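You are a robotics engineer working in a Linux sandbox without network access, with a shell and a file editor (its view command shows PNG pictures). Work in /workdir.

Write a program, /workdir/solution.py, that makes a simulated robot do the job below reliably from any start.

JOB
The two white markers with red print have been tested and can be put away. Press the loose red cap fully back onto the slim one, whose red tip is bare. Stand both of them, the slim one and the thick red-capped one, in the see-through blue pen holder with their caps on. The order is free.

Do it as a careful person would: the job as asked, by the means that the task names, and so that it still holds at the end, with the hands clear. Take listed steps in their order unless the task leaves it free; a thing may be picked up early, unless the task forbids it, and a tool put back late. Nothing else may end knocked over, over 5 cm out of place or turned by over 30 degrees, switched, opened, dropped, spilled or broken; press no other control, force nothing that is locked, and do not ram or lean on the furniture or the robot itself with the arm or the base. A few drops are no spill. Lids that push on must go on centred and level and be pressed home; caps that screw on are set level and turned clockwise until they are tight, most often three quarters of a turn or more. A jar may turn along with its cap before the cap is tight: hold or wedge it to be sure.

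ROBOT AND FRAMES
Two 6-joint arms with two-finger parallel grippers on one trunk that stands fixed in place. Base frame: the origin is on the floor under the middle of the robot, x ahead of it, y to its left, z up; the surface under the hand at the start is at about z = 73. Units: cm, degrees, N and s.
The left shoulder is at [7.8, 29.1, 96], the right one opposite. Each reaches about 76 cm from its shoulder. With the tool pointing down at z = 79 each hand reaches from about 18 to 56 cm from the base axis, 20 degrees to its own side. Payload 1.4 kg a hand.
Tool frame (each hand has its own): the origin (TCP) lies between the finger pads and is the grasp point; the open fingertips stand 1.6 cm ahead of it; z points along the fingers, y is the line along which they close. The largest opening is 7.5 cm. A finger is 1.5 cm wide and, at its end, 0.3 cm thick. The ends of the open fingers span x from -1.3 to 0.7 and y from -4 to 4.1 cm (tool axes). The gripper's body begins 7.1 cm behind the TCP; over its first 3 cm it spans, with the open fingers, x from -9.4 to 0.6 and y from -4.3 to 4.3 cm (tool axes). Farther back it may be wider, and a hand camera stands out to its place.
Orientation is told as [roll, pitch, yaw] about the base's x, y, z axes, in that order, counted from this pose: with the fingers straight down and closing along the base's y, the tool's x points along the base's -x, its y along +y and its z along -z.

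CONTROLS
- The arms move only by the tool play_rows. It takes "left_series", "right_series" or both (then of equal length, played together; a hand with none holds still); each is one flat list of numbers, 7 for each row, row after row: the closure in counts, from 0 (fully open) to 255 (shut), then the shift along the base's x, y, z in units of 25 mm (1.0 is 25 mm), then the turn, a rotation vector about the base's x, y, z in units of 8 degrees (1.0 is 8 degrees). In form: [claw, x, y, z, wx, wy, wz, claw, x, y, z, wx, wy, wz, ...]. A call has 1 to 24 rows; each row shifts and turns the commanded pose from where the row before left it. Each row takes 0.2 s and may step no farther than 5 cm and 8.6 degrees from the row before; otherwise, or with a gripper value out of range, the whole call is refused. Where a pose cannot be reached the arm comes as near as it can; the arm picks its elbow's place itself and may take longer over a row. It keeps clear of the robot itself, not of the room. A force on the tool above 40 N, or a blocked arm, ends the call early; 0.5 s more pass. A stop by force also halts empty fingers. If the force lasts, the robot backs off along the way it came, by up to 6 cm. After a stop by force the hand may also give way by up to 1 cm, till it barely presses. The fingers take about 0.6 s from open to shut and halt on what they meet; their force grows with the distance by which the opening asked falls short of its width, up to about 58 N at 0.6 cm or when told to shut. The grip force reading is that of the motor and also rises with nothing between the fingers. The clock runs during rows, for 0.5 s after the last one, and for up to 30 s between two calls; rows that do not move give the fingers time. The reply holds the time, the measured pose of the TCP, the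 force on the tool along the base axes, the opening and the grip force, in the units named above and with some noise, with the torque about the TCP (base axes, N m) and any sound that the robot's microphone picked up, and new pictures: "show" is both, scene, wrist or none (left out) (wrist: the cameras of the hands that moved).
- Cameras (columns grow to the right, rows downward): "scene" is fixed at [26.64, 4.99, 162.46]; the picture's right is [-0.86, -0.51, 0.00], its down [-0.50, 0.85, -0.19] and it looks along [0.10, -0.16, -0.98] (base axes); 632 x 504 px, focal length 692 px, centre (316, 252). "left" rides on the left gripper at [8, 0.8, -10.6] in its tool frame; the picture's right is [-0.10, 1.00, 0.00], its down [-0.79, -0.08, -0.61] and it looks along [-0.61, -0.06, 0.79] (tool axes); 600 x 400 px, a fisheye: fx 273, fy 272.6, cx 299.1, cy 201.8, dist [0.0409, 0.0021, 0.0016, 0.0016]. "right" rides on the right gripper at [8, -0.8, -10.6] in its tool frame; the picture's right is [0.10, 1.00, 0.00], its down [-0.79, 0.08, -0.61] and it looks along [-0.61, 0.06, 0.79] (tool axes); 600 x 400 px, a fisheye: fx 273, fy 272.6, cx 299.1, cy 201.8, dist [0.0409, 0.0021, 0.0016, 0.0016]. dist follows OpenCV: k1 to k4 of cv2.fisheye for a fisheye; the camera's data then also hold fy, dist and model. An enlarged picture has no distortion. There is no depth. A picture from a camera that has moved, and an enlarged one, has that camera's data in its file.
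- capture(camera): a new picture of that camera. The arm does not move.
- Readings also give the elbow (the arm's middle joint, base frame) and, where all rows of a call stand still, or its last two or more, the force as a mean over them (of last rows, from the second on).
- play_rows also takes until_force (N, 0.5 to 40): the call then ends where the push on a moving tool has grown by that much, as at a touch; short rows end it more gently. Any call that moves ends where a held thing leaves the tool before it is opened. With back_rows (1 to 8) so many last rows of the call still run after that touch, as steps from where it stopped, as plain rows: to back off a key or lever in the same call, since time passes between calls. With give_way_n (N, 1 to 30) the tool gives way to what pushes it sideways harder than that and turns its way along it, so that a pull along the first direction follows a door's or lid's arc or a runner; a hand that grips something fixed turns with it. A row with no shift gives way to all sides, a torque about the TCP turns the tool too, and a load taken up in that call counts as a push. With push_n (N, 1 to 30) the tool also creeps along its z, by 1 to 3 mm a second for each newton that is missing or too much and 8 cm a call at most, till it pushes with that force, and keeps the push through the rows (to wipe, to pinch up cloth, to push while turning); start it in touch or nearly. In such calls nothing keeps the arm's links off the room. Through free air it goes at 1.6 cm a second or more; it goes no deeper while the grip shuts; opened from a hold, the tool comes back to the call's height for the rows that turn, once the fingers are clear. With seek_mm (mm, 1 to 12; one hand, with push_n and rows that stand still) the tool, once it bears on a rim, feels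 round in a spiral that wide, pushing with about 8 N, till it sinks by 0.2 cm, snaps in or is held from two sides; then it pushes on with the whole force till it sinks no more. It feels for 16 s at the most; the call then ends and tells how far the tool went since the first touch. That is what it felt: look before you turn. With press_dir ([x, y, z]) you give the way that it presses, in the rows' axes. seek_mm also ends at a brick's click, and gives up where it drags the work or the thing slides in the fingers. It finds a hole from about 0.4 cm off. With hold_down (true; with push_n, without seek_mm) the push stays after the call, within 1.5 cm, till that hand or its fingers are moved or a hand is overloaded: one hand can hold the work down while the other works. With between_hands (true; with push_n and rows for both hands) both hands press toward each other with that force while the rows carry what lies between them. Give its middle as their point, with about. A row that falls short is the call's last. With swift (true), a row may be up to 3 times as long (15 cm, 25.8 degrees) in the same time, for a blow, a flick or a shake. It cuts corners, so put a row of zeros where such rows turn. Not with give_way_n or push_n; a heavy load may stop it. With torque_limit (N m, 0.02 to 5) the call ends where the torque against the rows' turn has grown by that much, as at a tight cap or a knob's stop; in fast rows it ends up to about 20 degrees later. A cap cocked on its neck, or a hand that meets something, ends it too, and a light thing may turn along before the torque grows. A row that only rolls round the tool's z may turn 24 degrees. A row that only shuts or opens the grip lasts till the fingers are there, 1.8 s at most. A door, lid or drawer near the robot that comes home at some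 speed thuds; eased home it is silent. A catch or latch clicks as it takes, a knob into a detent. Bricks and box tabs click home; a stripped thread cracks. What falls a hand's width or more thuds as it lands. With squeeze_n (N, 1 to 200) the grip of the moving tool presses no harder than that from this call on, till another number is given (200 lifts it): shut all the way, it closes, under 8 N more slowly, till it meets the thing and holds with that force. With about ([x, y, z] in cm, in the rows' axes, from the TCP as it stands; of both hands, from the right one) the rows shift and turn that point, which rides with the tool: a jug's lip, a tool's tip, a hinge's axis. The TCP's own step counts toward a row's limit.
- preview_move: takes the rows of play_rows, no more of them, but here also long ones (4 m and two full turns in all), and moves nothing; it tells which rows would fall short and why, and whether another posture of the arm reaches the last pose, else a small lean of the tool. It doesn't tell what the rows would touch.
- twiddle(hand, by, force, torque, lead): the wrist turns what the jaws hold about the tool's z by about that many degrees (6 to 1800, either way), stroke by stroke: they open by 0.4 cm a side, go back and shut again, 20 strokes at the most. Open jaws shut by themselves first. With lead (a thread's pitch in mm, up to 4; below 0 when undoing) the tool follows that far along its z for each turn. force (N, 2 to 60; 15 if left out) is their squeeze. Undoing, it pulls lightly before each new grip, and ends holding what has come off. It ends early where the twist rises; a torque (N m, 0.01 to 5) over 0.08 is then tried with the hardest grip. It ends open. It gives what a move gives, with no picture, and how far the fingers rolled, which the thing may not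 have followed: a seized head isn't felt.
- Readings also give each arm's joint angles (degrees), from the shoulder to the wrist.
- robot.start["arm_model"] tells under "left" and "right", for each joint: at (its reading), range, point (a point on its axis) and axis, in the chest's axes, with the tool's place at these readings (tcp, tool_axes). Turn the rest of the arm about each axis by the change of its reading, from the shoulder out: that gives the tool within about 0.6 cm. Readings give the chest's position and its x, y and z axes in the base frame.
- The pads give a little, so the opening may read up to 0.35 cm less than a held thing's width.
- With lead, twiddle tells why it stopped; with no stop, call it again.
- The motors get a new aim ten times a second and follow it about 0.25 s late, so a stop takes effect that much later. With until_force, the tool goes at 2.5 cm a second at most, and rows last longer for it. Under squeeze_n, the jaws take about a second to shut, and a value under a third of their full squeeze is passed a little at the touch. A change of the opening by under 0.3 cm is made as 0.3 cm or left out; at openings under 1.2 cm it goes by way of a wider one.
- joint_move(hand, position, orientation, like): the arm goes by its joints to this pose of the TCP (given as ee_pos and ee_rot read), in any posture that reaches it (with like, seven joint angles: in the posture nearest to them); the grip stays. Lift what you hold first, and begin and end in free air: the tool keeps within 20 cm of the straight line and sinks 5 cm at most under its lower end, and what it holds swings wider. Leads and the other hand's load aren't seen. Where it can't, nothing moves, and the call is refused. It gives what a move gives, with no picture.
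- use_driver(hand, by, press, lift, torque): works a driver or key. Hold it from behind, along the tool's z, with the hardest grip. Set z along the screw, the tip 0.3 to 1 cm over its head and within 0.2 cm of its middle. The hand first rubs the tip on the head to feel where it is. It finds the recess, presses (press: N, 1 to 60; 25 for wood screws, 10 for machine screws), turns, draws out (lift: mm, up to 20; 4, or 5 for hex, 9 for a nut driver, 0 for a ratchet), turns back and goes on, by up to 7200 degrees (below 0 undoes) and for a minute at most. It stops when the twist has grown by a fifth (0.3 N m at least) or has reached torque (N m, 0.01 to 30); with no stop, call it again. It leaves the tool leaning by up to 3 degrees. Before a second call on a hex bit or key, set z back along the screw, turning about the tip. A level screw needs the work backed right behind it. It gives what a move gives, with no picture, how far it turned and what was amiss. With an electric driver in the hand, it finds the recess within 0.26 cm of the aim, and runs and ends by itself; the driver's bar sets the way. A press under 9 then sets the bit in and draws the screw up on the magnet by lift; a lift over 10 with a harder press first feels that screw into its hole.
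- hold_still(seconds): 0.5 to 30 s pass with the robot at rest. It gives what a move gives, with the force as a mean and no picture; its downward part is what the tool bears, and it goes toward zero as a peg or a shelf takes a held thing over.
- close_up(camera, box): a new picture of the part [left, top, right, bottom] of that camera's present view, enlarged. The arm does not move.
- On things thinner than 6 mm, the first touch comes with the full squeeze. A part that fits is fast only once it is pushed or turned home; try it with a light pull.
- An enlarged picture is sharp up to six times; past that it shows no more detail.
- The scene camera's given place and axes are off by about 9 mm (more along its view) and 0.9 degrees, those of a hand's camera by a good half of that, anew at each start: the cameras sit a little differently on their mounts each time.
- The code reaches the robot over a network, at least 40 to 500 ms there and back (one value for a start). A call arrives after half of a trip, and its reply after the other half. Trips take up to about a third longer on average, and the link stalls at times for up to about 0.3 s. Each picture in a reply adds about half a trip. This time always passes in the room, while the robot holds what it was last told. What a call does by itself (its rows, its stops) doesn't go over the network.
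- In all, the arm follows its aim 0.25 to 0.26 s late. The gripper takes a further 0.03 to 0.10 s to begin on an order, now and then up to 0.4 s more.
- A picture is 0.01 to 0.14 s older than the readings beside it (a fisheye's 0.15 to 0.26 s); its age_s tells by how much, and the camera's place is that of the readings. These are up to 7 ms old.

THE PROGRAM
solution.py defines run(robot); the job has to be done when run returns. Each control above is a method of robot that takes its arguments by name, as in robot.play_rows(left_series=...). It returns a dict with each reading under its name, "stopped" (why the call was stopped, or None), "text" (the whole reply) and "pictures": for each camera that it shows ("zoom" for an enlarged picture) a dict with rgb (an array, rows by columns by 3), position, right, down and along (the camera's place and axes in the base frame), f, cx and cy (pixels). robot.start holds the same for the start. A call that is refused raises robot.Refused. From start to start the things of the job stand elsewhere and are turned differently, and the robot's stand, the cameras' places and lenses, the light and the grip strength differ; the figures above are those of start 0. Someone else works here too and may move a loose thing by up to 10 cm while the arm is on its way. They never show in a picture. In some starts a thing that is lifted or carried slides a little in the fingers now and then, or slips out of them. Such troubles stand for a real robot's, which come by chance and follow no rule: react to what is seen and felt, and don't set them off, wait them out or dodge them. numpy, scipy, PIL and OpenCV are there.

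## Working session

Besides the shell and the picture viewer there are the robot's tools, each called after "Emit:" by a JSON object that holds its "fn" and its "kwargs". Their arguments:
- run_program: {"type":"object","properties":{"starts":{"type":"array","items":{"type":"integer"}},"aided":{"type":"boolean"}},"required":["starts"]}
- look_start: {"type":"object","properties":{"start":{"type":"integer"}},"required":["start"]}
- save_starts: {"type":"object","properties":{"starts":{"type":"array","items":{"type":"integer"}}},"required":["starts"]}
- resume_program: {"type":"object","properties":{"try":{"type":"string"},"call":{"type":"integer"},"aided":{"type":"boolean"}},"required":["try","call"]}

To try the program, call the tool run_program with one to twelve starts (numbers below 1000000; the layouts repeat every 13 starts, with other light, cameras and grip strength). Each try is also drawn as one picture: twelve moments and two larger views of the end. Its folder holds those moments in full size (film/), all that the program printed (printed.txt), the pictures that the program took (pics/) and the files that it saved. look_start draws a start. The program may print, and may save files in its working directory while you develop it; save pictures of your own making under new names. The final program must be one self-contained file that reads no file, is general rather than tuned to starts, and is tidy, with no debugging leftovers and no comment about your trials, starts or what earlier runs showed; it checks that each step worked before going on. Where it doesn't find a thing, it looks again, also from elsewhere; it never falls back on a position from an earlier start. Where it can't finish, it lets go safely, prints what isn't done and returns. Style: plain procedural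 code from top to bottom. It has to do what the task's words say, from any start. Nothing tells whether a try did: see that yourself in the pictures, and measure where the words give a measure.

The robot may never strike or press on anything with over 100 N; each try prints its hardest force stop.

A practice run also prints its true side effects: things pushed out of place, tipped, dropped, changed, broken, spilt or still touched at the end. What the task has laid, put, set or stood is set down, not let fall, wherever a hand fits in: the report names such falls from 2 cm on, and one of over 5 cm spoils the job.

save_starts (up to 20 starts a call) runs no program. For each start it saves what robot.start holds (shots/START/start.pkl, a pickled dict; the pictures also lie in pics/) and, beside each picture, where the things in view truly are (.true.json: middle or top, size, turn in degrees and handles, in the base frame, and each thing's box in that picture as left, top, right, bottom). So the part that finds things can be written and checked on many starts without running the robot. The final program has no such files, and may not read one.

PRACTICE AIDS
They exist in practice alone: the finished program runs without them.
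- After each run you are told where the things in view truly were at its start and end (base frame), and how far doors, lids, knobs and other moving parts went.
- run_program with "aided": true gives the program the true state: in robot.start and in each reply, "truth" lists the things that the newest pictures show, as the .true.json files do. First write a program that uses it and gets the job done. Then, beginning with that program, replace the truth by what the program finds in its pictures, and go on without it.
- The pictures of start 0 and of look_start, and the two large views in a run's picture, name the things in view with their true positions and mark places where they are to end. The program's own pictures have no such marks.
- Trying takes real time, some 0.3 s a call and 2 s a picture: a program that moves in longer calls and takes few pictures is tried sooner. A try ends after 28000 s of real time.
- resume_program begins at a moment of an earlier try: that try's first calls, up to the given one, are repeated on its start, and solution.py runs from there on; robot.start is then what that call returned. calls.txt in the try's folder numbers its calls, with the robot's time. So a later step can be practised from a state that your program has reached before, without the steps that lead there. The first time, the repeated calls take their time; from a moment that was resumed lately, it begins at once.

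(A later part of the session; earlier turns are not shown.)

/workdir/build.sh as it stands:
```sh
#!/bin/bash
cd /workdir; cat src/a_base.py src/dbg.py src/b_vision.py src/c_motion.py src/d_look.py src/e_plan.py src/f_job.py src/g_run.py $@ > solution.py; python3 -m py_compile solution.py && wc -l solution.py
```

```bash
cd /workdir && ./build.sh && wc -l src/*.py solution.py && cat src/a_base.py src/dbg.py src/b_vision.py
```

```text
1590 solution.py
   121 src/a_base.py
   332 src/b_vision.py
   339 src/c_motion.py
   148 src/d_look.py
    68 src/dbg.py
   151 src/e_plan.py
   369 src/f_job.py
    62 src/g_run.py
  1590 solution.py
  3180 total
"""Cap the slim red marker, then stand it and the thick red marker in the blue pen holder."""
import cv2
import numpy as np
from scipy.spatial.transform import Rotation

UP = np.array([0.0, 0.0, 1.0])
DOWN = np.diag([-1.0, 1.0, -1.0])
HANDS = ("left", "right")
JOINTS = [0, 1, 3, 4, 5, 6]
SLACK = np.array([0.4, 1.0, 0.9, 0.8, 0.4, 0.3])  # degrees of aim that friction takes from a joint that turns back
STIFFNESS = np.array([80.0, 80.0, 80.0, 10.0, 10.0, 10.0])  # of the joints, N m per radian
DESK = 73.0
PLATE_EDGE, PLATE_TOP = 18.5, 85.0  # the plate that the arms stand on, with room to spare
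RIGHT_LIMIT = -41.5  # the hands stay left of this, off the wall
HOLDER_RADIUS, RIM, HOLDER_FLOOR = 4.45, DESK + 10.9, DESK + 0.4
SPOKES, SPOKE_LENGTH = np.array([0.0, 90.0, 174.3, 264.7]), 4.2  # the top edges of the holder's dividers
CAP_LENGTH, CLIP = 4.3, 1.3  # the pocket clip begins this far from the cap's mouth
CLEAR, SHOULDER, NECK, NIB = 8.7, 9.3, 10.5, 12.7  # slim marker, cm from its butt; CLEAR is just past the fingers

# Round things as pieces (from, to, radius at from, radius at to, colour), butt or mouth first.
RED, PALE, EITHER = 0, 1, 2
SLIM_BODY = [(0.0, 0.45, 0.57, 0.57, PALE), (0.45, 8.7, 0.65, 0.65, EITHER), (8.7, SHOULDER, 0.65, 0.65, PALE)]
SHAPES = {
    "bare": SLIM_BODY + [(SHOULDER, 9.7, 0.47, 0.47, PALE), (9.7, 9.95, 0.52, 0.52, PALE), (9.95, NECK, 0.47, 0.47, PALE),
                         (NECK, 11.3, 0.47, 0.31, PALE), (11.3, 11.83, 0.31, 0.3, PALE), (11.83, NIB, 0.14, 0.1, RED)],
    "slim": SLIM_BODY + [(SHOULDER, SHOULDER + CAP_LENGTH, 0.69, 0.635, RED)],
    "thick": [(0.0, 0.6, 0.77, 0.77, PALE), (0.6, 3.0, 0.84, 0.84, EITHER), (3.0, 9.4, 0.84, 0.84, PALE),
              (9.4, 13.85, 0.89, 0.825, RED)],
    "cap": [(0.0, CAP_LENGTH, 0.69, 0.635, RED)],
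}
LENGTH = {name: pieces[-1][1] for name, pieces in SHAPES.items()}
RADIUS = {"bare": 0.65, "slim": 0.65, "thick": 0.85, "cap": 0.66}

# How well an outline has to fit a picture, from 0 to 1.
SURE, SEEN, AS_EXPECTED, PARTLY_HIDDEN = 0.7, 0.45, 0.3, 0.22

ROUNDS, TRIES = 1, 4  # through the whole job, and for each step in a round

state = {}


# ---------------------------------------------------------------- geometry

def unit(v):
    v = np.asarray(v, float)
    return v / (np.linalg.norm(v, axis=-1, keepdims=True) + 1e-12)


def turn(axis, degrees):
    return Rotation.from_rotvec(unit(axis) * np.radians(degrees)).as_matrix()


def turn_vector(R):
    return np.degrees(Rotation.from_matrix(R).as_rotvec())


def heading(degrees):
    a = np.radians(degrees)
    return np.stack([np.cos(a), np.sin(a), np.zeros_like(a)], -1)


def azimuth(v):
    return float(np.degrees(np.arctan2(v[1], v[0])))


def angle(a, b):
    return float(np.degrees(np.arccos(np.clip(unit(a) @ unit(b), -1, 1))))


def across(v, axis):
    """The part of v that is square to the unit vector axis."""
    return v - axis * np.sum(v * axis, -1, keepdims=True)


def frame(axis, normal):
    """Columns: the axis, the normal made square to it, and the third direction."""
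    normal = unit(across(np.asarray(normal, float), axis))
    return np.c_[axis, normal, np.cross(axis, normal)]


def aligning(a, b):
    """The least rotation that takes direction a to direction b."""
    return turn(np.cross(a, b) + 1e-12, angle(a, b))


def ramp(v, low, high):
    return np.clip((v - low) / (high - low), 0, 1)


def segment_distance(points, a, b):
    t = np.clip((points - a) @ (b - a) / ((b - a) @ (b - a) + 1e-9), 0, 1)
    return np.linalg.norm(points - a - t[..., None] * (b - a), axis=-1)


def make_thing(name, foot, axis, score=1.0):
    return {"name": name, "foot": np.array(foot, float), "axis": unit(axis), "score": score}


def along(thing, s):
    return thing["foot"] + thing["axis"] * s


def middle(thing):
    return along(thing, LENGTH[thing["name"]] / 2)


def ends(thing):
    return [thing["foot"], along(thing, LENGTH[thing["name"]])]


def stands(thing):
    return abs(thing["axis"][2]) > 0.7


def to_base(thing, pose):
    return dict(thing, foot=pose[0] + pose[1] @ thing["foot"], axis=pose[1] @ thing["axis"])


def to_tool(thing, pose):
    return dict(thing, foot=pose[1].T @ (thing["foot"] - pose[0]), axis=pose[1].T @ thing["axis"])


np.set_printoptions(precision=2, suppress=True, linewidth=200)
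import re
VERBOSE = [0]
FITDIR = [""]
def debug(*a):
    with open("log.txt" if not FITDIR[0] else "/dev/stdout", "a") as f:
        print(f"[{state['reply']['time']:.0f}|{state.get('calls', 0)}]", *[np.round(x, 2) if isinstance(x, (float, np.floating)) else re.sub(r"(\d\.\d\d)\d+", r"\1", re.sub(r"np.float64|array|'|\n *", "", str(x))) for x in a], file=f)
def debug_count(reply=None):
    state["calls"] = state.get("calls", 0) + 1
    if reply is not None:
        state["truth"] = reply.get("truth", [])
def debug_reply(hand, r):
    debug_count()
    if r["stopped"]:
        debug("STOP", r["stopped"])
    if state["calls"] == 1:
        debug("KEYS", list(r))
    extra = [l for l in r["text"].split("\n") if not l.startswith(("time", "left_", "right_", "chest", "left joints", "right joints"))]
    if extra:
        debug("TEXT", extra)
    if VERBOSE[0]:
        p, R = hand_pose(hand); pc, Rc = state["aim"][hand]
        debug("   ", hand, p, "lag", p - pc, turn_vector(R @ Rc.T), "F", np.array(r[hand + "_ft_force"]), "gap", r[hand + "_finger_gap"])
def debug_verbose(v):
    VERBOSE[0] = v
def show(t):
    return t and f"{t['name']} mid {middle(t)} axis {t['axis']} score {t['score']:.2f}"
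def debug_fit(view, things, tag):
    im = np.ascontiguousarray(view["rgb"][:, :, ::-1]).copy()
    im = np.clip(im.astype(float) * min(2.0, 130 / view["level"]), 0, 255).astype(np.uint8)
    for t in things:
        if "top" in t:
            pts = t["top"] + cross_marks() @ (aligning(UP, t["axis"]) @ turn(UP, t["spin"])).T
        else:
            pr = outline(t["name"], 0.3)
            c = t["foot"] + pr[:, :1] * t["axis"]; d = unit(c - view["position"]); n = unit(np.cross(t["axis"], d)); f = np.cross(t["axis"], n)
            away = np.where((pr[:, 5] > 0) | (pr[:, 3] * (d @ t["axis"]) > 0), 1, -1)
            pts = c + pr[:, 1:2] * (pr[:, 2:3] * n + (np.abs(pr[:, 3]) * away)[:, None] * f)
        for u, v in project(view, pts):
            if abs(u) < 5000 and abs(v) < 5000:
                cv2.circle(im, (int(u * 16), int(v * 16)), 18, (0, 255, 0), -1, cv2.LINE_AA, 4)
    n = FITDIR[1] = FITDIR[1] + 1
    cv2.putText(im, f"{n} c{state.get('calls', 0)} " + tag + " " + " ".join(f"{t['score']:.2f}" for t in things), (5, im.shape[0] - 8), 0, 0.8, (0, 255, 255), 2)
    cv2.imwrite(f"{FITDIR[0]}fit_{n:03d}_{tag}.jpg", im)
FITDIR.append(0)
def debug_truth(*names):
    short = {"red ink permanent marker": "thick", "red ink slim permanent marker": "slim", "slim permanent marker cap": "cap", "pen holder": "holder"}
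    out = [f"{short[t['name']]} {t['centre']} y{t['yaw']:.0f} t{t['tilt']}" for t in state.get("truth", []) if t["name"] in short and any(n in t["name"] for n in names) and "centre" in t and (t["centre"][0] < 58.5 or "cap" not in t["name"])]
    if out:
        debug("TRUTH", "; ".join(out))
def debug_save(tag, **more):
    import pickle
    keep = {k: v for k, v in state.items() if k not in ("robot", "view", "reply", "truth")}
    pickle.dump(dict(keep, **more), open(f"state_{state.get('calls', 0):03d}_{tag}.pkl", "wb"))

EDGES = [None]
def debug_edges(*a):
    EDGES[0] = a

def debug_args(view, *a):
    import pickle
    if not FITDIR[0]:
        pickle.dump((np.array(view["position"]), float(view["cx"]), float(view["f"]), int(view["rgb"][::7, ::7].astype(int).sum()), a), open(f"arg_{FITDIR[1] + 1:03d}.pkl", "wb"))
def debug_steer(hand, pose, start):
    if VERBOSE[0] >= 0:
        p, R = hand_pose(hand)
        debug("      steer", hand[0], "by", pose[0] - start[0], "off", p - pose[0], round(float(np.linalg.norm(turn_vector(R @ pose[1].T))), 1), "lag", state["aim"][hand][0] - p, "w", np.round(np.diff(state["slack"][hand], axis=0)[0], 1), "Fz", state["reply"][hand + "_ft_force"][2])


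# ---------------------------------------------------------------- pictures

def camera_axes(view):
    return np.array([view["right"], view["down"], view["along"]], float)


def project(view, points):
    c = (np.asarray(points, float) - view["position"]) @ camera_axes(view).T
    x, y, z = c[..., 0], c[..., 1], c[..., 2]
    if view.get("model") == "fisheye":
        r = np.hypot(x, y) + 1e-9
        t = np.arctan2(r, z)
        k, t2 = view["dist"], t * t
        scale = t * (1 + t2 * (k[0] + t2 * (k[1] + t2 * (k[2] + t2 * k[3])))) / r
    else:
        scale = 1 / np.maximum(z, 1e-3)
    return np.stack([view["cx"] + view["f"] * scale * x, view["cy"] + view.get("fy", view["f"]) * scale * y], -1)


def on_plane(view, pixel, height):
    """Where the ray through a pixel meets the level plane at that height; None if it does not."""
    x, y = (pixel[0] - view["cx"]) / view["f"], (pixel[1] - view["cy"]) / view.get("fy", view["f"])
    ray = np.array([x, y, 1.0])
    if view.get("model") == "fisheye":
        r = np.hypot(x, y) + 1e-9
        t = r
        for _ in range(5):
            t = r / np.polyval([*view["dist"][::-1], 1], t * t)
        ray = np.array([x / r * np.sin(t), y / r * np.sin(t), np.cos(t)])
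    ray = unit(ray @ camera_axes(view))
    if ray[2] > -0.2:
        return None
    return view["position"] + ray * (height - view["position"][2]) / ray[2]


def in_picture(view, points, border=0):
    pixels = project(view, points)
    size = np.array(view["rgb"].shape[1::-1])
    return np.all((pixels >= border) & (pixels <= size - 1 - border), -1)


def make_view(picture):
    """A picture with its maps: kind (red, pale, either), tone (brightness, two hues), blue, its sheen, and wood."""
    view = dict(picture, position=np.array(picture["position"], float), blurred={})
    r, g, b = cv2.split(cv2.GaussianBlur(picture["rgb"].astype(np.float32), (0, 0), 0.6))
    wood = (b < 0.6 * g) & (r > 0.95 * g) & (r < 1.75 * g) & (r > 25)
    level = float(np.median(r[wood])) if wood.mean() > 0.03 else 90.0
    red = ramp((r - g - 0.6 * np.maximum(g - b, 0) - 1.8 * np.maximum(b - g, 0)) / (r + 12), 0.12, 0.34)
    pale = ramp(np.minimum(b, r * 1.25) / (np.maximum(r, b / 1.25) + 5), 0.45, 0.75) * ramp(g / level, 0.35, 0.7)
    pale *= (1 - red) * ramp(r / (g + 5), 1.65, 1.35)
    teal = ramp((b - r) / (b + 25), 0.05, 0.17) * ramp((g - r) / (b + 25), 0.02, 0.1) * ramp(g / (b + 1), 0.55, 0.68)
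    view["kind"] = np.dstack([red, pale, np.minimum(red + pale, 1)])
    view["tone"] = np.dstack([np.log(r + g + 25), 1.5 * np.log((b + 20) / (g + 20)), 1.5 * np.log((r + 20) / (g + 20))])
    view["blue"] = teal
    view["sheen"] = np.log(15 + np.minimum(np.minimum(b, 1.4 * g), 0.6 * b + 3 * np.maximum(b - r, 0)))
    view["wood"] = wood.astype(np.float32)
    view["level"] = level
    return view


def pixel_size(view, point):
    """Centimetres to a pixel at that point."""
    offset = point - view["position"]
    if view.get("model") == "fisheye":
        return np.linalg.norm(offset) / view["f"]
    return abs(offset @ view["along"]) / view["f"]


def sample(view, maps, points, blur):
    """The values of these maps at points in space, blurred by so many pixels."""
    step = int(np.clip(np.round(2 * np.log2(max(blur, 0.1))), -2, 9))
    pixels = project(view, points).astype(np.float32)
    values = []
    for name in maps:
        if (name, step) not in view["blurred"]:
            view["blurred"][name, step] = cv2.GaussianBlur(view[name].astype(np.float32), (0, 0), 2 ** (step / 2))
        values.append(cv2.remap(view["blurred"][name, step], pixels[..., 0], pixels[..., 1], cv2.INTER_LINEAR,
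                                borderMode=cv2.BORDER_REPLICATE))
    return values


def level_grid(xs, ys, height):
    x, y = np.meshgrid(xs, ys, indexing="ij")
    return np.dstack([x, y, np.full(x.shape, height)])


def optimise(score, spread, bands, first, prior=0.004):
    """Maximise score(offsets, band) by narrowing a cloud of guesses, band by band."""
    rng = np.random.default_rng(0)
    spread = np.asarray(spread, float)
    n = len(spread)
    mean, root = np.zeros(n), np.eye(n)
    for i, band in enumerate(bands):
        for j in range(7 if i < len(bands) - 1 else 11):
            z = mean + rng.standard_normal((first if i + j == 0 else 220, n)) @ root.T
            z[0] = mean
            best = z[np.argsort(prior * np.sum(z * z, 1) - score(z * spread, band))[:24]]
            offsets = best - (mean if i + j else best[:6].mean(0))
            covariance = offsets.T @ offsets / len(best)
            if i + j:
                covariance = 0.75 * covariance + 0.25 * root @ root.T
            mean, root = best[:12 if i + j else 6].mean(0), np.linalg.cholesky(covariance + 1e-8 * np.eye(n))
        root = root * 1.5
    return mean * spread, float(score(mean[None] * spread, bands[-1])[0])


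# ---------------------------------------------------------------- markers and the cap in a picture

def outline(name, spacing):
    """Probes on a shape's outline: s, radius, sideways part, part along the axis, colour, is a seam, weight."""
    pieces = SHAPES[name]
    probes = []
    for s0, s1, r0, r1, colour in pieces:
        n = max(1, int(round((s1 - s0) / spacing)))
        weight = (s1 - s0) / n * (2 if r0 < 0.2 else 1)
        for t in (np.arange(n) + 0.5) / n:
            probes += [(s0 + t * (s1 - s0), r0 + t * (r1 - r0), side, 0, colour, 0, weight) for side in (-1, 1)]
    rims = [(0.0, pieces[0][2], -1, pieces[0][4], 0), (pieces[-1][1], pieces[-1][3], 1, pieces[-1][4], 0)]
    if len(pieces) > 1:
        rims.append((pieces[-1][0], pieces[-1][2], -1, RED, 1))
    for s, radius, way, colour, seam in rims:
        for a in np.radians([-40, -15, 15, 40]):
            probes.append((s, radius, np.sin(a), way * np.cos(a), colour, seam, 0.35 if radius < 0.2 or name == "cap" else 0.7))
    return np.array(probes)


def outline_points(view, probes, feet, axes):
    """For each guess and each probe: the point on the outline as this camera sees it, and the way out there."""
    s, radius, side, end, _, seam = (probes[:, i][None, :, None] for i in range(6))
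    axes = axes[:, None]
    centres = feet[:, None] + axes * s
    rays = unit(centres - view["position"])
    sideways = unit(np.cross(axes, rays))
    away = np.where((seam > 0) | (end * np.sum(axes * rays, -1, keepdims=True) > 0), 1, -1)
    points = centres + radius * (side * sideways + np.abs(end) * away * np.cross(axes, sideways))
    flat = np.where(end == 0, 1, np.abs(np.sum(axes * rays, -1, keepdims=True)))
    return points, unit(flat * side * sideways + end * np.cross(rays, sideways))


def outline_scores(view, probes, feet, axes, band):
    """For each guess and each probe: is there an edge, with the thing's colour on its inner side?"""
    points, normals = outline_points(view, probes, feet, axes)
    pixel = pixel_size(view, points[0].mean(0))
    band = max(band, 1.2 * pixel)
    depth = np.minimum(band, np.maximum(probes[:, 1], 0.3 * np.abs(probes[:, 3])))[:, None]
    inner, inner_tone = sample(view, ("kind", "tone"), points - normals * depth, 0.5 * band / pixel)
    outer, outer_tone = sample(view, ("kind", "tone"), points + normals * band, 0.5 * band / pixel)
    index, colour = np.arange(len(probes)), probes[:, 4].astype(int)
    inner, outer = inner[:, index, colour], outer[:, index, colour]
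    step = np.maximum(np.linalg.norm(inner_tone - outer_tone, axis=-1) - 0.08, 0)
    edge = step / (step + 0.25) * np.where(colour == RED, 0.7 * inner, 0.35 + 0.55 * inner)
    return edge + (1 - edge) * np.maximum(inner - outer, 0)


def snap_to_edges(view, probes, placed, x, spread):
    """Refine the offsets x by least squares on the picture's nearest edges, with the spread as what was known before."""
    for _ in range(3):
        nudged = x + np.r_[np.zeros((1, len(x))), np.diag(0.01 * spread)]
        points, normals = outline_points(view, probes, *placed(nudged))
        pixel = pixel_size(view, points[0].mean(0))
        reach = max(0.13, 3 * pixel)
        steps = np.linspace(-reach, reach, 25)
        profile = sample(view, ["rgb"], points[0][:, None] + normals[0][:, None] * steps[:, None], 0.012 / pixel + 0.5)[0]
        slope = np.linalg.norm(np.gradient(profile, axis=1), axis=-1) * np.cos(steps / reach)
        peak = np.maximum(slope - 0.65 * slope.max(1, keepdims=True), 0) + 1e-9
        misses = peak @ steps / peak.sum(1)
        trust = probes[:, 6] / probes[:, 6].sum() * outline_scores(view, probes, *placed(x[None]), 0.12)[0]
        # The last unknown is by how much all edges seem to lie too far out.
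        slopes = np.c_[100 * np.sum((points[1:] - points[0]) * normals[0], -1).T, np.full(len(probes), 0.012)]
        before, step, noise = np.r_[x / (spread + 1e-9), 0], np.zeros(len(x) + 1), 0.015 + 0.4 * pixel
        for _ in range(5):
            weights = 12 * trust / (noise ** 2 + 0.5 * (misses - slopes @ step) ** 2)
            step = np.linalg.solve(slopes.T * weights @ slopes + np.eye(len(step)), slopes.T * weights @ misses - before)
        x = x + step[:-1] * spread
    debug_edges(probes, misses - slopes[:, :-1] @ step[:-1], trust)
    return x


def fit_thing(view, guess, shift, swing, bands, normal=None, span=None, pivot=None):
    """Fit a shape to a picture, or only its part within span.

    shift: the spread of its place (cm) along its axis, along normal and square to both;
    swing: the spread of its axis (degrees) in the last two directions, about pivot. normal is level if left out."""
    debug_args(view, guess, shift, swing, bands, normal, span, pivot)
    name, axis = guess["name"], guess["axis"]
    span = span or (0, LENGTH[name])
    probes = outline(name, (span[1] - span[0]) / 26)
    keep = (probes[:, 0] >= span[0]) & (probes[:, 0] <= span[1])
    shown = keep & in_picture(view, guess["foot"] + probes[:, :1] * axis, 3)
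    if probes[shown, 6].sum() < 0.4 * probes[keep, 6].sum():
        return dict(guess, score=0.0)
    probes = probes[shown]
    weights = probes[:, 6] / probes[:, 6].sum()
    pivot = pivot or weights @ probes[:, 0]
    if normal is None:
        normal = [0, 1, 0] if stands(guess) else np.cross(UP, axis)
    directions, spread = frame(axis, normal).T, np.array([*shift, *swing], float)

    def placed(x):
        axes = unit(axis + np.radians(x[:, 3:]) @ directions[1:])
        return along(guess, pivot) + x[:, :3] @ directions - pivot * axes, axes

    def scores(x, band):
        return outline_scores(view, probes, *placed(x), band) @ weights

    x, score = optimise(scores, spread, bands, 1500 if max(shift) < 1 else 4000)
    snapped = snap_to_edges(view, probes, placed, x, spread)[None]
    feet, axes = placed(snapped if scores(snapped, bands[-1])[0] > 0.75 * score else x[None])
    debug_fit(view, [make_thing(name, feet[0], axes[0], score)], name)
    return make_thing(name, feet[0], axes[0], score)


def fit_upright_marker(view, guess):
    """Fit a marker that hangs by its cap: first the red seam, then the white body, which may hardly stand out."""
    seam = SHAPES[guess["name"]][-1][0]
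    normal = np.cross(UP, along(guess, seam) - view["position"])
    cap = fit_thing(view, guess, [1.3, 1.6, 0.0], [1, 0], [0.8, 0.45, 0.25, 0.12], normal, (seam, seam + 1.5))
    guess = dict(guess, foot=along(cap, seam) - seam * guess["axis"])
    marker = fit_thing(view, guess, [0.08, 0.06, 0.6], [3.5, 1], [0.16, 0.12, 0.08], normal, (0, seam + 1.5), seam)
    debug("   seam", cap["score"], "body", marker["score"])
    return dict(marker, score=cap["score"])


def mouth_first(view, cap):
    """The lying cap with its axis from the wider end, its mouth, to the closed one."""
    sideways = unit(np.cross(cap["axis"], middle(cap) - view["position"]))
    radii = np.linspace(0.45, 0.85, 41)
    widths = []
    for stations in (np.linspace(0.1, 0.25, 5), CAP_LENGTH - np.linspace(0.1, 0.25, 5)):
        lines = [along(cap, stations[:, None, None]) + side * sideways * radii[:, None] for side in (-1, 1)]
        slopes = [np.linalg.norm(np.gradient(sample(view, ["tone"], line, 1)[0][..., 1:].mean(0), axis=0), axis=-1) for line in lines]
        widths.append(sum(radii[np.argmax(slope)] for slope in slopes))
    debug("   widths", widths)
    return cap if widths[0] >= widths[1] else dict(cap, foot=along(cap, CAP_LENGTH), axis=-cap["axis"])


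def red_spots(view, height):
    """Places at that height where the picture shows something red, the largest first."""
    _, _, stats, centres = cv2.connectedComponentsWithStats((view["kind"][..., RED] > 0.55).astype(np.uint8))
    spots = []
    for i in 1 + np.argsort(-stats[1:, 4]):
        point = on_plane(view, centres[i], height)
        if point is not None and 12 < point[0] < 75 and abs(point[1]) < 50:
            if stats[i, 4] >= 2 and 0.06 < stats[i, 4] * pixel_size(view, point) ** 2 < 16:
                spots.append(point)
    return spots[:14]


def rough_guesses(view, name, standing):
    """Likely places of a thing on the desk, one for each red spot, the best first."""
    probes = outline(name, 0.7)
    weights = probes[:, 6] / probes[:, 6].sum()
    guesses = []
    for spot in red_spots(view, DESK + (CAP_LENGTH / 2 if standing else RADIUS[name])):
        if standing:
            feet = spot + level_grid(np.linspace(-1, 1, 9), np.linspace(-1, 1, 9), -CAP_LENGTH / 2).reshape(-1, 3)
            axes = np.tile(UP, (len(feet), 1))
        else:
            a, s, d = map(np.ravel, np.meshgrid(np.arange(0, 360, 5.0), np.arange(0.2, LENGTH[name], 0.6), [-0.2, 0.2]))
            axes = heading(a)
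            feet = spot - axes * s[:, None] + heading(a + 90) * d[:, None]
        scores = outline_scores(view, probes, feet, axes, 0.4) @ weights
        best = int(np.argmax(scores))
        guesses.append(make_thing(name, feet[best], axes[best], float(scores[best])))
    distinct = []
    for guess in sorted(guesses, key=lambda g: -g["score"]):
        if all(np.linalg.norm(middle(guess) - middle(other)) > 1.5 for other in distinct):
            distinct.append(guess)
    return distinct


# ---------------------------------------------------------------- the holder and the free desk in a picture

def blue_spots(view):
    """Places where the picture shows much of the holder's blue, the bluest first."""
    grid = level_grid(np.arange(15, 80, 0.5), np.arange(-45, 45, 0.5), RIM - 2)
    blue = sample(view, ["blue"], grid, 0.5)[0] * in_picture(view, grid)
    density = cv2.GaussianBlur(blue, (0, 0), 4)
    peaks = np.argwhere((density == cv2.dilate(density, np.ones((17, 17)))) & (density > 0.05))
    return [grid[i, j] + 2 * UP for i, j in sorted(peaks, key=lambda at: -density[tuple(at)])[:3]]


def cross_marks():
    """Points on the dividers' top edges, from the middle of the holder's rim."""
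    spokes = [heading(a) * r for a in SPOKES for r in np.linspace(0.7, 3.8, 8)]
    return np.array(spokes + [heading(a + side) * SPOKE_LENGTH for a in SPOKES for side in (-8, -5, 5, 8)])


def fit_holder(view, centre, reach, doubt, known_spin=None):
    """The middle of the holder's rim, its turn and its axis, from the thin blue lines of the dividers' top edges.

    doubt: the spread of the camera's tilt (degrees)."""
    debug_args(view, centre, reach, doubt, known_spin)
    pixel, marks = pixel_size(view, centre), cross_marks()
    disc = cv2.getStructuringElement(cv2.MORPH_ELLIPSE, (max(5, int(0.45 / pixel) | 1),) * 2)
    lines = ramp(cv2.morphologyEx(view["sheen"], cv2.MORPH_TOPHAT, disc), 0.02, 0.1) * cv2.dilate(view["blue"], disc)
    view = dict(view, lines=np.pad(lines[1:-1, 1:-1], 1), blurred={})

    def match(points, band):
        return np.tanh(2.5 * np.sqrt(band / 0.05) * sample(view, ["lines"], points, band / pixel)[0]).mean(1)

    offsets = np.arange(-reach, reach, 0.25)
    grid = level_grid(centre[0] + offsets, centre[1] + offsets, RIM).reshape(-1, 3)
    spins = np.arange(0, 90, 4.0) if known_spin is None else known_spin + np.arange(-12, 13, 4.0)
    scores = np.array([match(grid[:, None] + marks[:32] @ turn(UP, spin).T, 0.1) for spin in spins])
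    spin, top = (choices[i] for choices, i in zip((spins, grid), np.unravel_index(np.argmax(scores), scores.shape)))
    shifts, best = np.array([[1, 0, 0], [0, 1, 0], unit(top - view["position"])]), None
    for quarter in (0, 90, 180, 270) if known_spin is None else [0]:
        def score(x, band):
            R = Rotation.from_rotvec(np.radians(x[:, 3:])).as_matrix() @ turn(UP, spin + quarter)
            points = (top + x[:, :3] @ shifts)[:, None] + marks @ R.transpose(0, 2, 1)
            return (match(points, band) + sample(view, ["lines"], points, 1.5 * band / pixel)[0].mean(1)) / 1.9

        x, value = optimise(score, [0.2, 0.2, 2, doubt, doubt, 3], [0.2, 0.1, 0.05], 800)
        if best is None or value > best["score"]:
            best = {"top": top + x[:3] @ shifts, "spin": spin + quarter + x[5], "score": value,
                    "axis": Rotation.from_rotvec(np.radians([x[3], x[4], 0])).apply(UP)}
    debug_fit(view, [best], "holder")
    return best


def free_desk(view, things):
    """For cells of half a centimetre, the distance to the nearest one that is neither bare desk nor one of these things."""
    wood = view["wood"].copy()
    for thing in things:
        a, b = project(view, ends(thing)).astype(int).tolist()
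        cv2.line(wood, a, b, 1.0, int(3.4 / pixel_size(view, thing["foot"])))
    grid = level_grid(np.arange(0, 80, 0.5), np.arange(-50, 50, 0.5), DESK)
    bare = sample({**view, "wood": wood, "blurred": {}}, ["wood"], grid, 0.4 / pixel_size(view, grid[70, 100]))[0] > 0.5
    return 0.5 * cv2.distanceTransform((bare & in_picture(view, grid)).astype(np.uint8), cv2.DIST_L2, 5)
```

```bash
cd /workdir && cat src/c_motion.py
```

```text
# ---------------------------------------------------------------- the arms

PAD = np.array([-0.3, 0.0, 1.0])  # tool frame: where the fingertips hold a round thing
OPENING = 4.0  # of the fingers, to take a thing or let it go


def link_angles(arm, pose):
    """The six angles of the arm's links for a pose of the tool; NaN out of reach."""
    p, R = pose
    wrist = p + R @ arm["wrist"] - arm["base"]
    bearing = np.arctan2(wrist[1], wrist[0])
    out = np.array([np.cos(bearing), np.sin(bearing), 0.0])
    z = R[:, 2]
    pitch = np.arctan2(z @ out, z[2]) % (2 * np.pi)
    upper, fore, last = arm["links"]
    r, h = wrist @ out - arm["shoulder"] - last * np.sin(pitch), wrist[2] - last * np.cos(pitch)
    d = np.hypot(r, h)
    if not abs(upper - fore) < d < upper + fore:
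        return np.full(6, np.nan)
    shoulder = np.arctan2(r, h) - np.arccos((upper ** 2 + d ** 2 - fore ** 2) / (2 * upper * d))
    elbow = np.pi - np.arccos((upper ** 2 + fore ** 2 - d ** 2) / (2 * upper * fore))
    unrolled = out * np.cos(pitch) - UP * np.sin(pitch)
    swing = np.arcsin(np.clip(z[1] * out[0] - z[0] * out[1], -1, 1))
    roll = np.arctan2(-unrolled @ R[:, 1], unrolled @ R[:, 0])
    return np.degrees([bearing, shoulder, elbow, pitch - shoulder - elbow, swing, roll])


def make_arm(start, hand):
    model = start["arm_model"][hand]
    chest, origin = np.array(start["chest axes"]).T, np.array(start["chest position"])
    points = np.array(model["point"])[JOINTS] @ chest.T + origin
    axes = unit(np.array(model["axis"])[JOINTS] @ chest.T)
    pose = chest @ model["tcp"] + origin, Rotation.from_matrix(chest @ np.array(model["tool_axes"]).T).as_matrix()
    wrist, z = points[5] + axes[5] * ((points[4] - points[5]) @ axes[5]), pose[1][:, 2]
    arm = {"at": np.array(model["at"])[JOINTS], "range": np.array(model["range"])[JOINTS], "points": points,
           "axes": axes, "pose": pose, "wrist": pose[1].T @ (wrist - pose[0]),
           "base": np.r_[points[0, :2], points[1, 2]], "shoulder": np.linalg.norm((points[1] - points[0])[:2]),
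           "links": np.linalg.norm(np.diff([points[1], points[2], points[3], wrist], axis=0), axis=1),
           "sign": np.sign([axes[0, 2], 1, 1, 1, axes[4] @ np.cross(z, axes[1]), axes[5] @ z])}
    arm["zero"] = arm["at"] - arm["sign"] * link_angles(arm, pose)
    return arm


def joints_for(hand, pose):
    arm = state["arm"][hand]
    return arm["zero"] + arm["sign"] * link_angles(arm, pose)


def chain(hand, joints):
    """The tool's pose at these joint angles, and each joint's place and axis."""
    arm = state["arm"][hand]
    turns = Rotation.from_rotvec(arm["axes"] * np.radians(joints - arm["at"])[:, None]).as_matrix()
    R, t, points, axes = np.eye(3), np.zeros(3), [], []
    for point, axis, Q in zip(arm["points"], arm["axes"], turns):
        points.append(R @ point + t)
        axes.append(R @ axis)
        R, t = R @ Q, t + R @ (point - Q @ point)
    return (R @ arm["pose"][0] + t, R @ arm["pose"][1]), np.array(points), np.array(axes)


def joint_margin(hand, pose):
    """Degrees to the nearest joint limit or to a stretched elbow."""
    joints, limits = joints_for(hand, pose), state["arm"][hand]["range"]
    margins = np.minimum(joints - limits[:, 0], limits[:, 1] - joints) - [0, 0, 24, 0, 0, 0]
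    return -99.0 if np.isnan(margins).any() else float(margins.min())


def hand_pose(hand):
    reply = state["reply"]
    R = Rotation.from_euler("xyz", reply[hand + "_ee_rot"], degrees=True).as_matrix() @ DOWN
    return np.array(reply[hand + "_ee_pos"], float), R


def joint_lag(hand):
    """By how much each joint's aim leads the joint."""
    return joints_for(hand, state["aim"][hand]) - joints_for(hand, hand_pose(hand))


def nudged(hand, pose, degrees):
    """The pose with each joint turned on by so much."""
    joints = joints_for(hand, pose)
    if np.isnan(joints).any():
        return pose
    (p0, R0), (p, R) = chain(hand, joints)[0], chain(hand, joints + degrees)[0]
    return pose[0] + p - p0, R @ R0.T @ pose[1]


def finger_gap(hand):
    return float(state["reply"][hand + "_finger_gap"])


def in_hand(hand):
    """The held thing in the base frame."""
    return to_base(state["held"][hand], hand_pose(hand))


def raised(pose, height):
    return pose[0] + UP * height, pose[1]


def other_hand(hand):
    return HANDS[1 - HANDS.index(hand)]


# ---------------------------------------------------------------- keeping clear

def hand_spheres(gap, held=None):
    """The hand as spheres (x, y, z, radius) in the tool frame; the first two are the fingertips."""
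    finger = [(-0.3, 1.0, 0.3), (0.0, -0.5, 0.5), (-1.2, -0.5, 0.5), (-0.1, -2.3, 0.75), (-2.6, -2.3, 0.6),
              (-0.4, -4.2, 1.05), (-2.6, -4.2, 1.0), (-4.8, -4.2, 0.9)] + [(x, -6.1, 1.3) for x in (-0.6, -3.1, -5.6, -8.1)]
    spheres = [(x, side * (gap / 2 + r), z, r) for x, z, r in finger for side in (-1, 1)]
    spheres += [(x, y, -8.4, 1.5) for x in (-0.8, -3.2, -5.6, -8.0) for y in (-2.9, 0, 2.9)]
    spheres += [(-4.4, 0, -12, 3.5), (-4.4, 0, -16.6, 5), (-4.4, 0, -23, 6), (2, 0, -12.5, 1.3), (5, 0, -12, 1.3), (8.6, 0, -11.4, 2.4)]
    if held:
        spheres += [(*along(held, s), RADIUS[held["name"]]) for s in np.linspace(0.5, LENGTH[held["name"]] - 0.5, 7)]
    return np.array(spheres)


def placed_spheres(spheres, pose):
    return pose[0] + spheres[:, :3] @ pose[1].T, spheres[:, 3]


def arm_spheres(hand, pose, spheres):
    """The hand's spheres placed at a pose, with more for the forearm and the wrist."""
    points, radii = placed_spheres(spheres, pose)
    places = chain(hand, np.nan_to_num(joints_for(hand, pose)))[1]
    return np.r_[points, np.linspace(places[2], places[3], 5), places[4:5]], np.r_[radii, 7.5, 7.5, 7.5, 6.5, 5.5, 6.0]


def outside(out, over):
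    """The distance to a block for points so far out from its side and over its top."""
    return np.where((out > 0) & (over > 0), np.hypot(out, over), np.maximum(out, over))


def clearance(points, radii, ignore=None):
    """The least distance from these spheres to the robot's plate, the wall, the holder and the job's things."""
    distances = [outside(points[:, 0] - PLATE_EDGE, points[:, 2] - PLATE_TOP), points[:, 1] - RIGHT_LIMIT]
    if state["holder"]:
        top = state["holder"]["top"]
        distances.append(outside(np.linalg.norm((points - top)[:, :2], axis=1) - HOLDER_RADIUS, points[:, 2] - RIM))
        for offset in state["stored"].values():
            distances.append(segment_distance(points, top + offset, top + offset + 1.7 * UP) - 2.0)
    for name, thing in state["things"].items():
        if name != ignore:
            distances.append(segment_distance(points, *ends(thing)) - RADIUS[name])
    return float(np.min(np.array(distances) - radii))


def distance_between(first, second):
    """The least distance between two sets of placed spheres."""
    return float(np.min(np.linalg.norm(first[0][:, None] - second[0], axis=2) - first[1][:, None] - second[1]))


# ---------------------------------------------------------------- moving

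def play(hand, poses, rest=0, **options):
    """Take the aim through these poses, a row for each. False if the arm stopped short or lost what it held."""
    rows, (p0, R0) = [], state["aim"][hand]
    for p, R in poses:
        rows.append([state["claw"][hand], *((p - p0) / 2.5), *(turn_vector(R @ R0.T) / 8)])
        p0, R0 = p, R
    rows += [[state["claw"][hand], 0, 0, 0, 0, 0, 0]] * rest
    for i in range(0, len(rows), 24):
        series = [float(v) for row in rows[i:i + 24] for v in row]
        reply = state["reply"] = state["robot"].play_rows(**{hand + "_series": series}, **options)
        state["snapped"] |= "snap" in reply["text"]
        state["aim"][hand] = poses[min(i + 24, len(poses)) - 1] if poses else (p0, R0)
        debug_reply(hand, reply)
        dropped = [side for side in HANDS if state["held"][side] and finger_gap(side) < 0.6]
        for side in dropped:
            state["held"][side] = None
            debug("DROPPED", side)
        if reply["stopped"] or "out of reach" in reply["text"]:
            state["aim"][hand] = nudged(hand, hand_pose(hand), state["slack"][hand].mean(0))
            return False
        if dropped:
            return False
    return True


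def line(start, end, step):
    """Poses along the straight line from start to end, at most step apart."""
    shift, swing = end[0] - start[0], turn_vector(end[1] @ start[1].T)
    n = int(max(np.linalg.norm(shift) / step, np.linalg.norm(swing) / 6)) + 1
    return [(start[0] + shift * i / n, Rotation.from_rotvec(np.radians(swing) * i / n).as_matrix() @ start[1])
            for i in range(1, n + 1)]


def relax(hand):
    """Stop pressing on what the hand touches."""
    return play(hand, line(state["aim"][hand], nudged(hand, hand_pose(hand), state["slack"][hand].mean(0)), 1.0))


def steer(hand, pose, step=1.0):
    """Move the hand straight to the pose.

    Friction holds a joint until its aim leads it by the slack, which differs between the two ways of turning.
    The slack is taken up first, and measured anew from how the joints followed."""
    start, lag, (low, high) = hand_pose(hand), joint_lag(hand), state["slack"][hand]
    before = joints_for(hand, start)
    way = joints_for(hand, pose) - before
    if np.isnan(way + lag).any():
        return False
    lead = np.where(way > 0.05, high, np.where(way < -0.05, low, np.clip(lag, low, high)))
    aims = line(state["aim"][hand], nudged(hand, start, lead), 3.0) if np.abs(lead - lag).max() > 0.3 else []
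    if not play(hand, aims + [nudged(hand, stop, lead) for stop in line(start, pose, step)]):
        return False
    moved, lag = joints_for(hand, hand_pose(hand)) - before, joint_lag(hand)
    state["slack"][hand] = np.array([np.fmin(np.where(moved < -0.1, lag, low), lag), np.fmax(np.where(moved > 0.1, lag, high), lag)])
    debug_steer(hand, pose, start)
    return True


def settle(hand, pose, tolerance=0.15, tries=3):
    """Steer the hand till it is at the pose. False if something is in the way."""
    for _ in range(tries):
        p, R = hand_pose(hand)
        if np.linalg.norm(pose[0] - p) < tolerance and np.linalg.norm(turn_vector(pose[1] @ R.T)) < 8 * tolerance:
            break
        if not steer(hand, pose) or np.linalg.norm(state["aim"][hand][0] - hand_pose(hand)[0]) > 3.0:
            return False
    return True


def rise(hand, height, step=1.5):
    return steer(hand, raised(hand_pose(hand), height), step)


def lower(hand, pose, beyond, axis=UP, step=0.4):
    """Go down the axis to the pose and at most `beyond` farther, till something bears the hand.

    Returns how far above the pose the hand came to rest; None if the arm was stopped."""
    height, held_up, free_slack = (hand_pose(hand)[0] - pose[0]) @ axis, 0.0, state["slack"][hand]
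    while height > 0.15 - beyond and held_up < (1.1 if height < 0.6 else 1.8) * step:
        if not steer(hand, (pose[0] + max(height - step, -beyond) * axis, pose[1])):
            return None
        before, height = height, (hand_pose(hand)[0] - pose[0]) @ axis
        held_up = max(0.0, held_up + 0.7 * min(step, before + beyond) - max(0.0, before - height))
        if held_up == 0:
            free_slack = state["slack"][hand]
    state["slack"][hand] = free_slack
    return float(height)


def push(hand, pose, point, force):
    """Aim so far beyond the pose that the hand, held up there, presses at the point with that force (N)."""
    _, places, axes = chain(hand, joints_for(hand, hand_pose(hand)))
    twist = np.degrees(np.cross(axes, (point - places) / 100) @ force / STIFFNESS)
    low, high = state["slack"][hand]
    return play(hand, line(state["aim"][hand], nudged(hand, pose, twist + low + (high - low) * ramp(twist, -0.3, 0.3)), 1.0))


def set_opening(hand, gap):
    """The fingers go to this opening with the hand's next move."""
    state["claw"][hand] = 255 * max(0.0, 1 - gap / 7.5)


def grip(hand, gap, squeeze=200):
    """Open the fingers to gap, or shut them with 0."""
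    set_opening(hand, gap)
    play(hand, [], 2, squeeze_n=squeeze)


def joint_path(hand, poses):
    """Row-sized steps from pose to pose, even in the joints; None if one is out of reach."""
    path = []
    for a, b in zip(poses, poses[1:]):
        qa, qb = joints_for(hand, a), joints_for(hand, b)
        if np.isnan(qa + qb).any():
            return None
        if np.abs(qb - qa).max() < 0.01:
            continue
        n = int(max(np.abs(qb - qa).max() / 9, np.linalg.norm(b[0] - a[0]) / 3.5)) + 1
        while True:
            leg = [chain(hand, qa + (qb - qa) * i / n)[0] for i in range(1, n)] + [b]
            if all(np.linalg.norm(d[0] - c[0]) < 3.8 and np.trace(d[1] @ c[1].T) > 1 + 2 * np.cos(np.radians(8.4))
                   for c, d in zip([a] + leg, leg)):
                break
            n += 1 + n // 10
        path += leg
    return path


def lifted(hand, pose, spheres, floor):
    """The pose raised till all of the hand is above floor, drawn toward the shoulder if reach needs it."""
    points, radii = placed_spheres(spheres, pose)
    p, R = raised(pose, max(0.0, floor - np.min(points[:, 2] - radii)))
    inward = unit(across(state["arm"][hand]["base"] - p, UP))
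    options = [(p + inward * d, R) for d in (0, 2, 4, 7, 10, 14, -3, -6)]
    return next((o for o in options if joint_margin(hand, o) > 0), pose)


def parking_pose(hand):
    side = 1 if hand == "left" else -1
    place = [31.0, side * 24.0, 88.0] if state["held"][hand] else [25.0, side * 30.0, 95.0]
    return np.array(place), turn([0, 1, 0], -10) @ DOWN


def travel(hand, goal):
    """Go to a pose over the things on the desk, by the shortest of a few ways that keeps clear."""
    if joint_margin(hand, goal) < 0:
        return False
    start, other = state["aim"][hand], other_hand(hand)
    spheres = hand_spheres(max(finger_gap(hand), 7.5 * (1 - state["claw"][hand] / 255)), state["held"][hand])
    neighbour = arm_spheres(other, hand_pose(other), hand_spheres(finger_gap(other), state["held"][other]))

    def room(pose):
        points, radii = placed_spheres(spheres, pose)
        return np.array([clearance(points, radii), distance_between(arm_spheres(hand, pose, spheres), neighbour),
                         np.min(points[:, 2] - radii) - DESK - 6])

    wanted = np.minimum(3.0, np.minimum(room(start), room(goal)) - 0.3)
    best, best_room = None, -np.inf
    for floor, detour in [(9, 0), (13, 0), (18, 0), (24, 0), (18, 1)]:
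        stops = [start, lifted(hand, start, spheres, DESK + floor)] + [raised(parking_pose(hand), 6)] * detour
        path = joint_path(hand, stops + [lifted(hand, goal, spheres, DESK + floor), goal])
        if path is not None:
            spare = min(np.min(room(pose) - wanted) for pose in [start] + path)
            if spare > best_room:
                best, best_room = path, spare
            if spare >= 0:
                break
    debug("travel", hand, goal[0], "rows", best and len(best), "spare", best_room)
    if best_room < -1.5 or not play(hand, best):
        return False
    if len(best) > 1:
        last_way = joints_for(hand, best[-1]) - joints_for(hand, best[-2])
        width = np.clip(np.diff(state["slack"][hand], axis=0)[0], 0.5 * SLACK, 2 * SLACK)
        state["slack"][hand] = np.nan_to_num(joint_lag(hand) + width * (np.array([[0], [1]]) - ramp(last_way, -0.5, 0.5)))
    return True


def park(hand):
    if not state["held"][hand]:
        set_opening(hand, max(OPENING, finger_gap(hand)))
    if np.linalg.norm(state["aim"][hand][0] - parking_pose(hand)[0]) > 1 and not travel(hand, parking_pose(hand)):
        rise(hand, 5)
        travel(hand, parking_pose(hand))
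```

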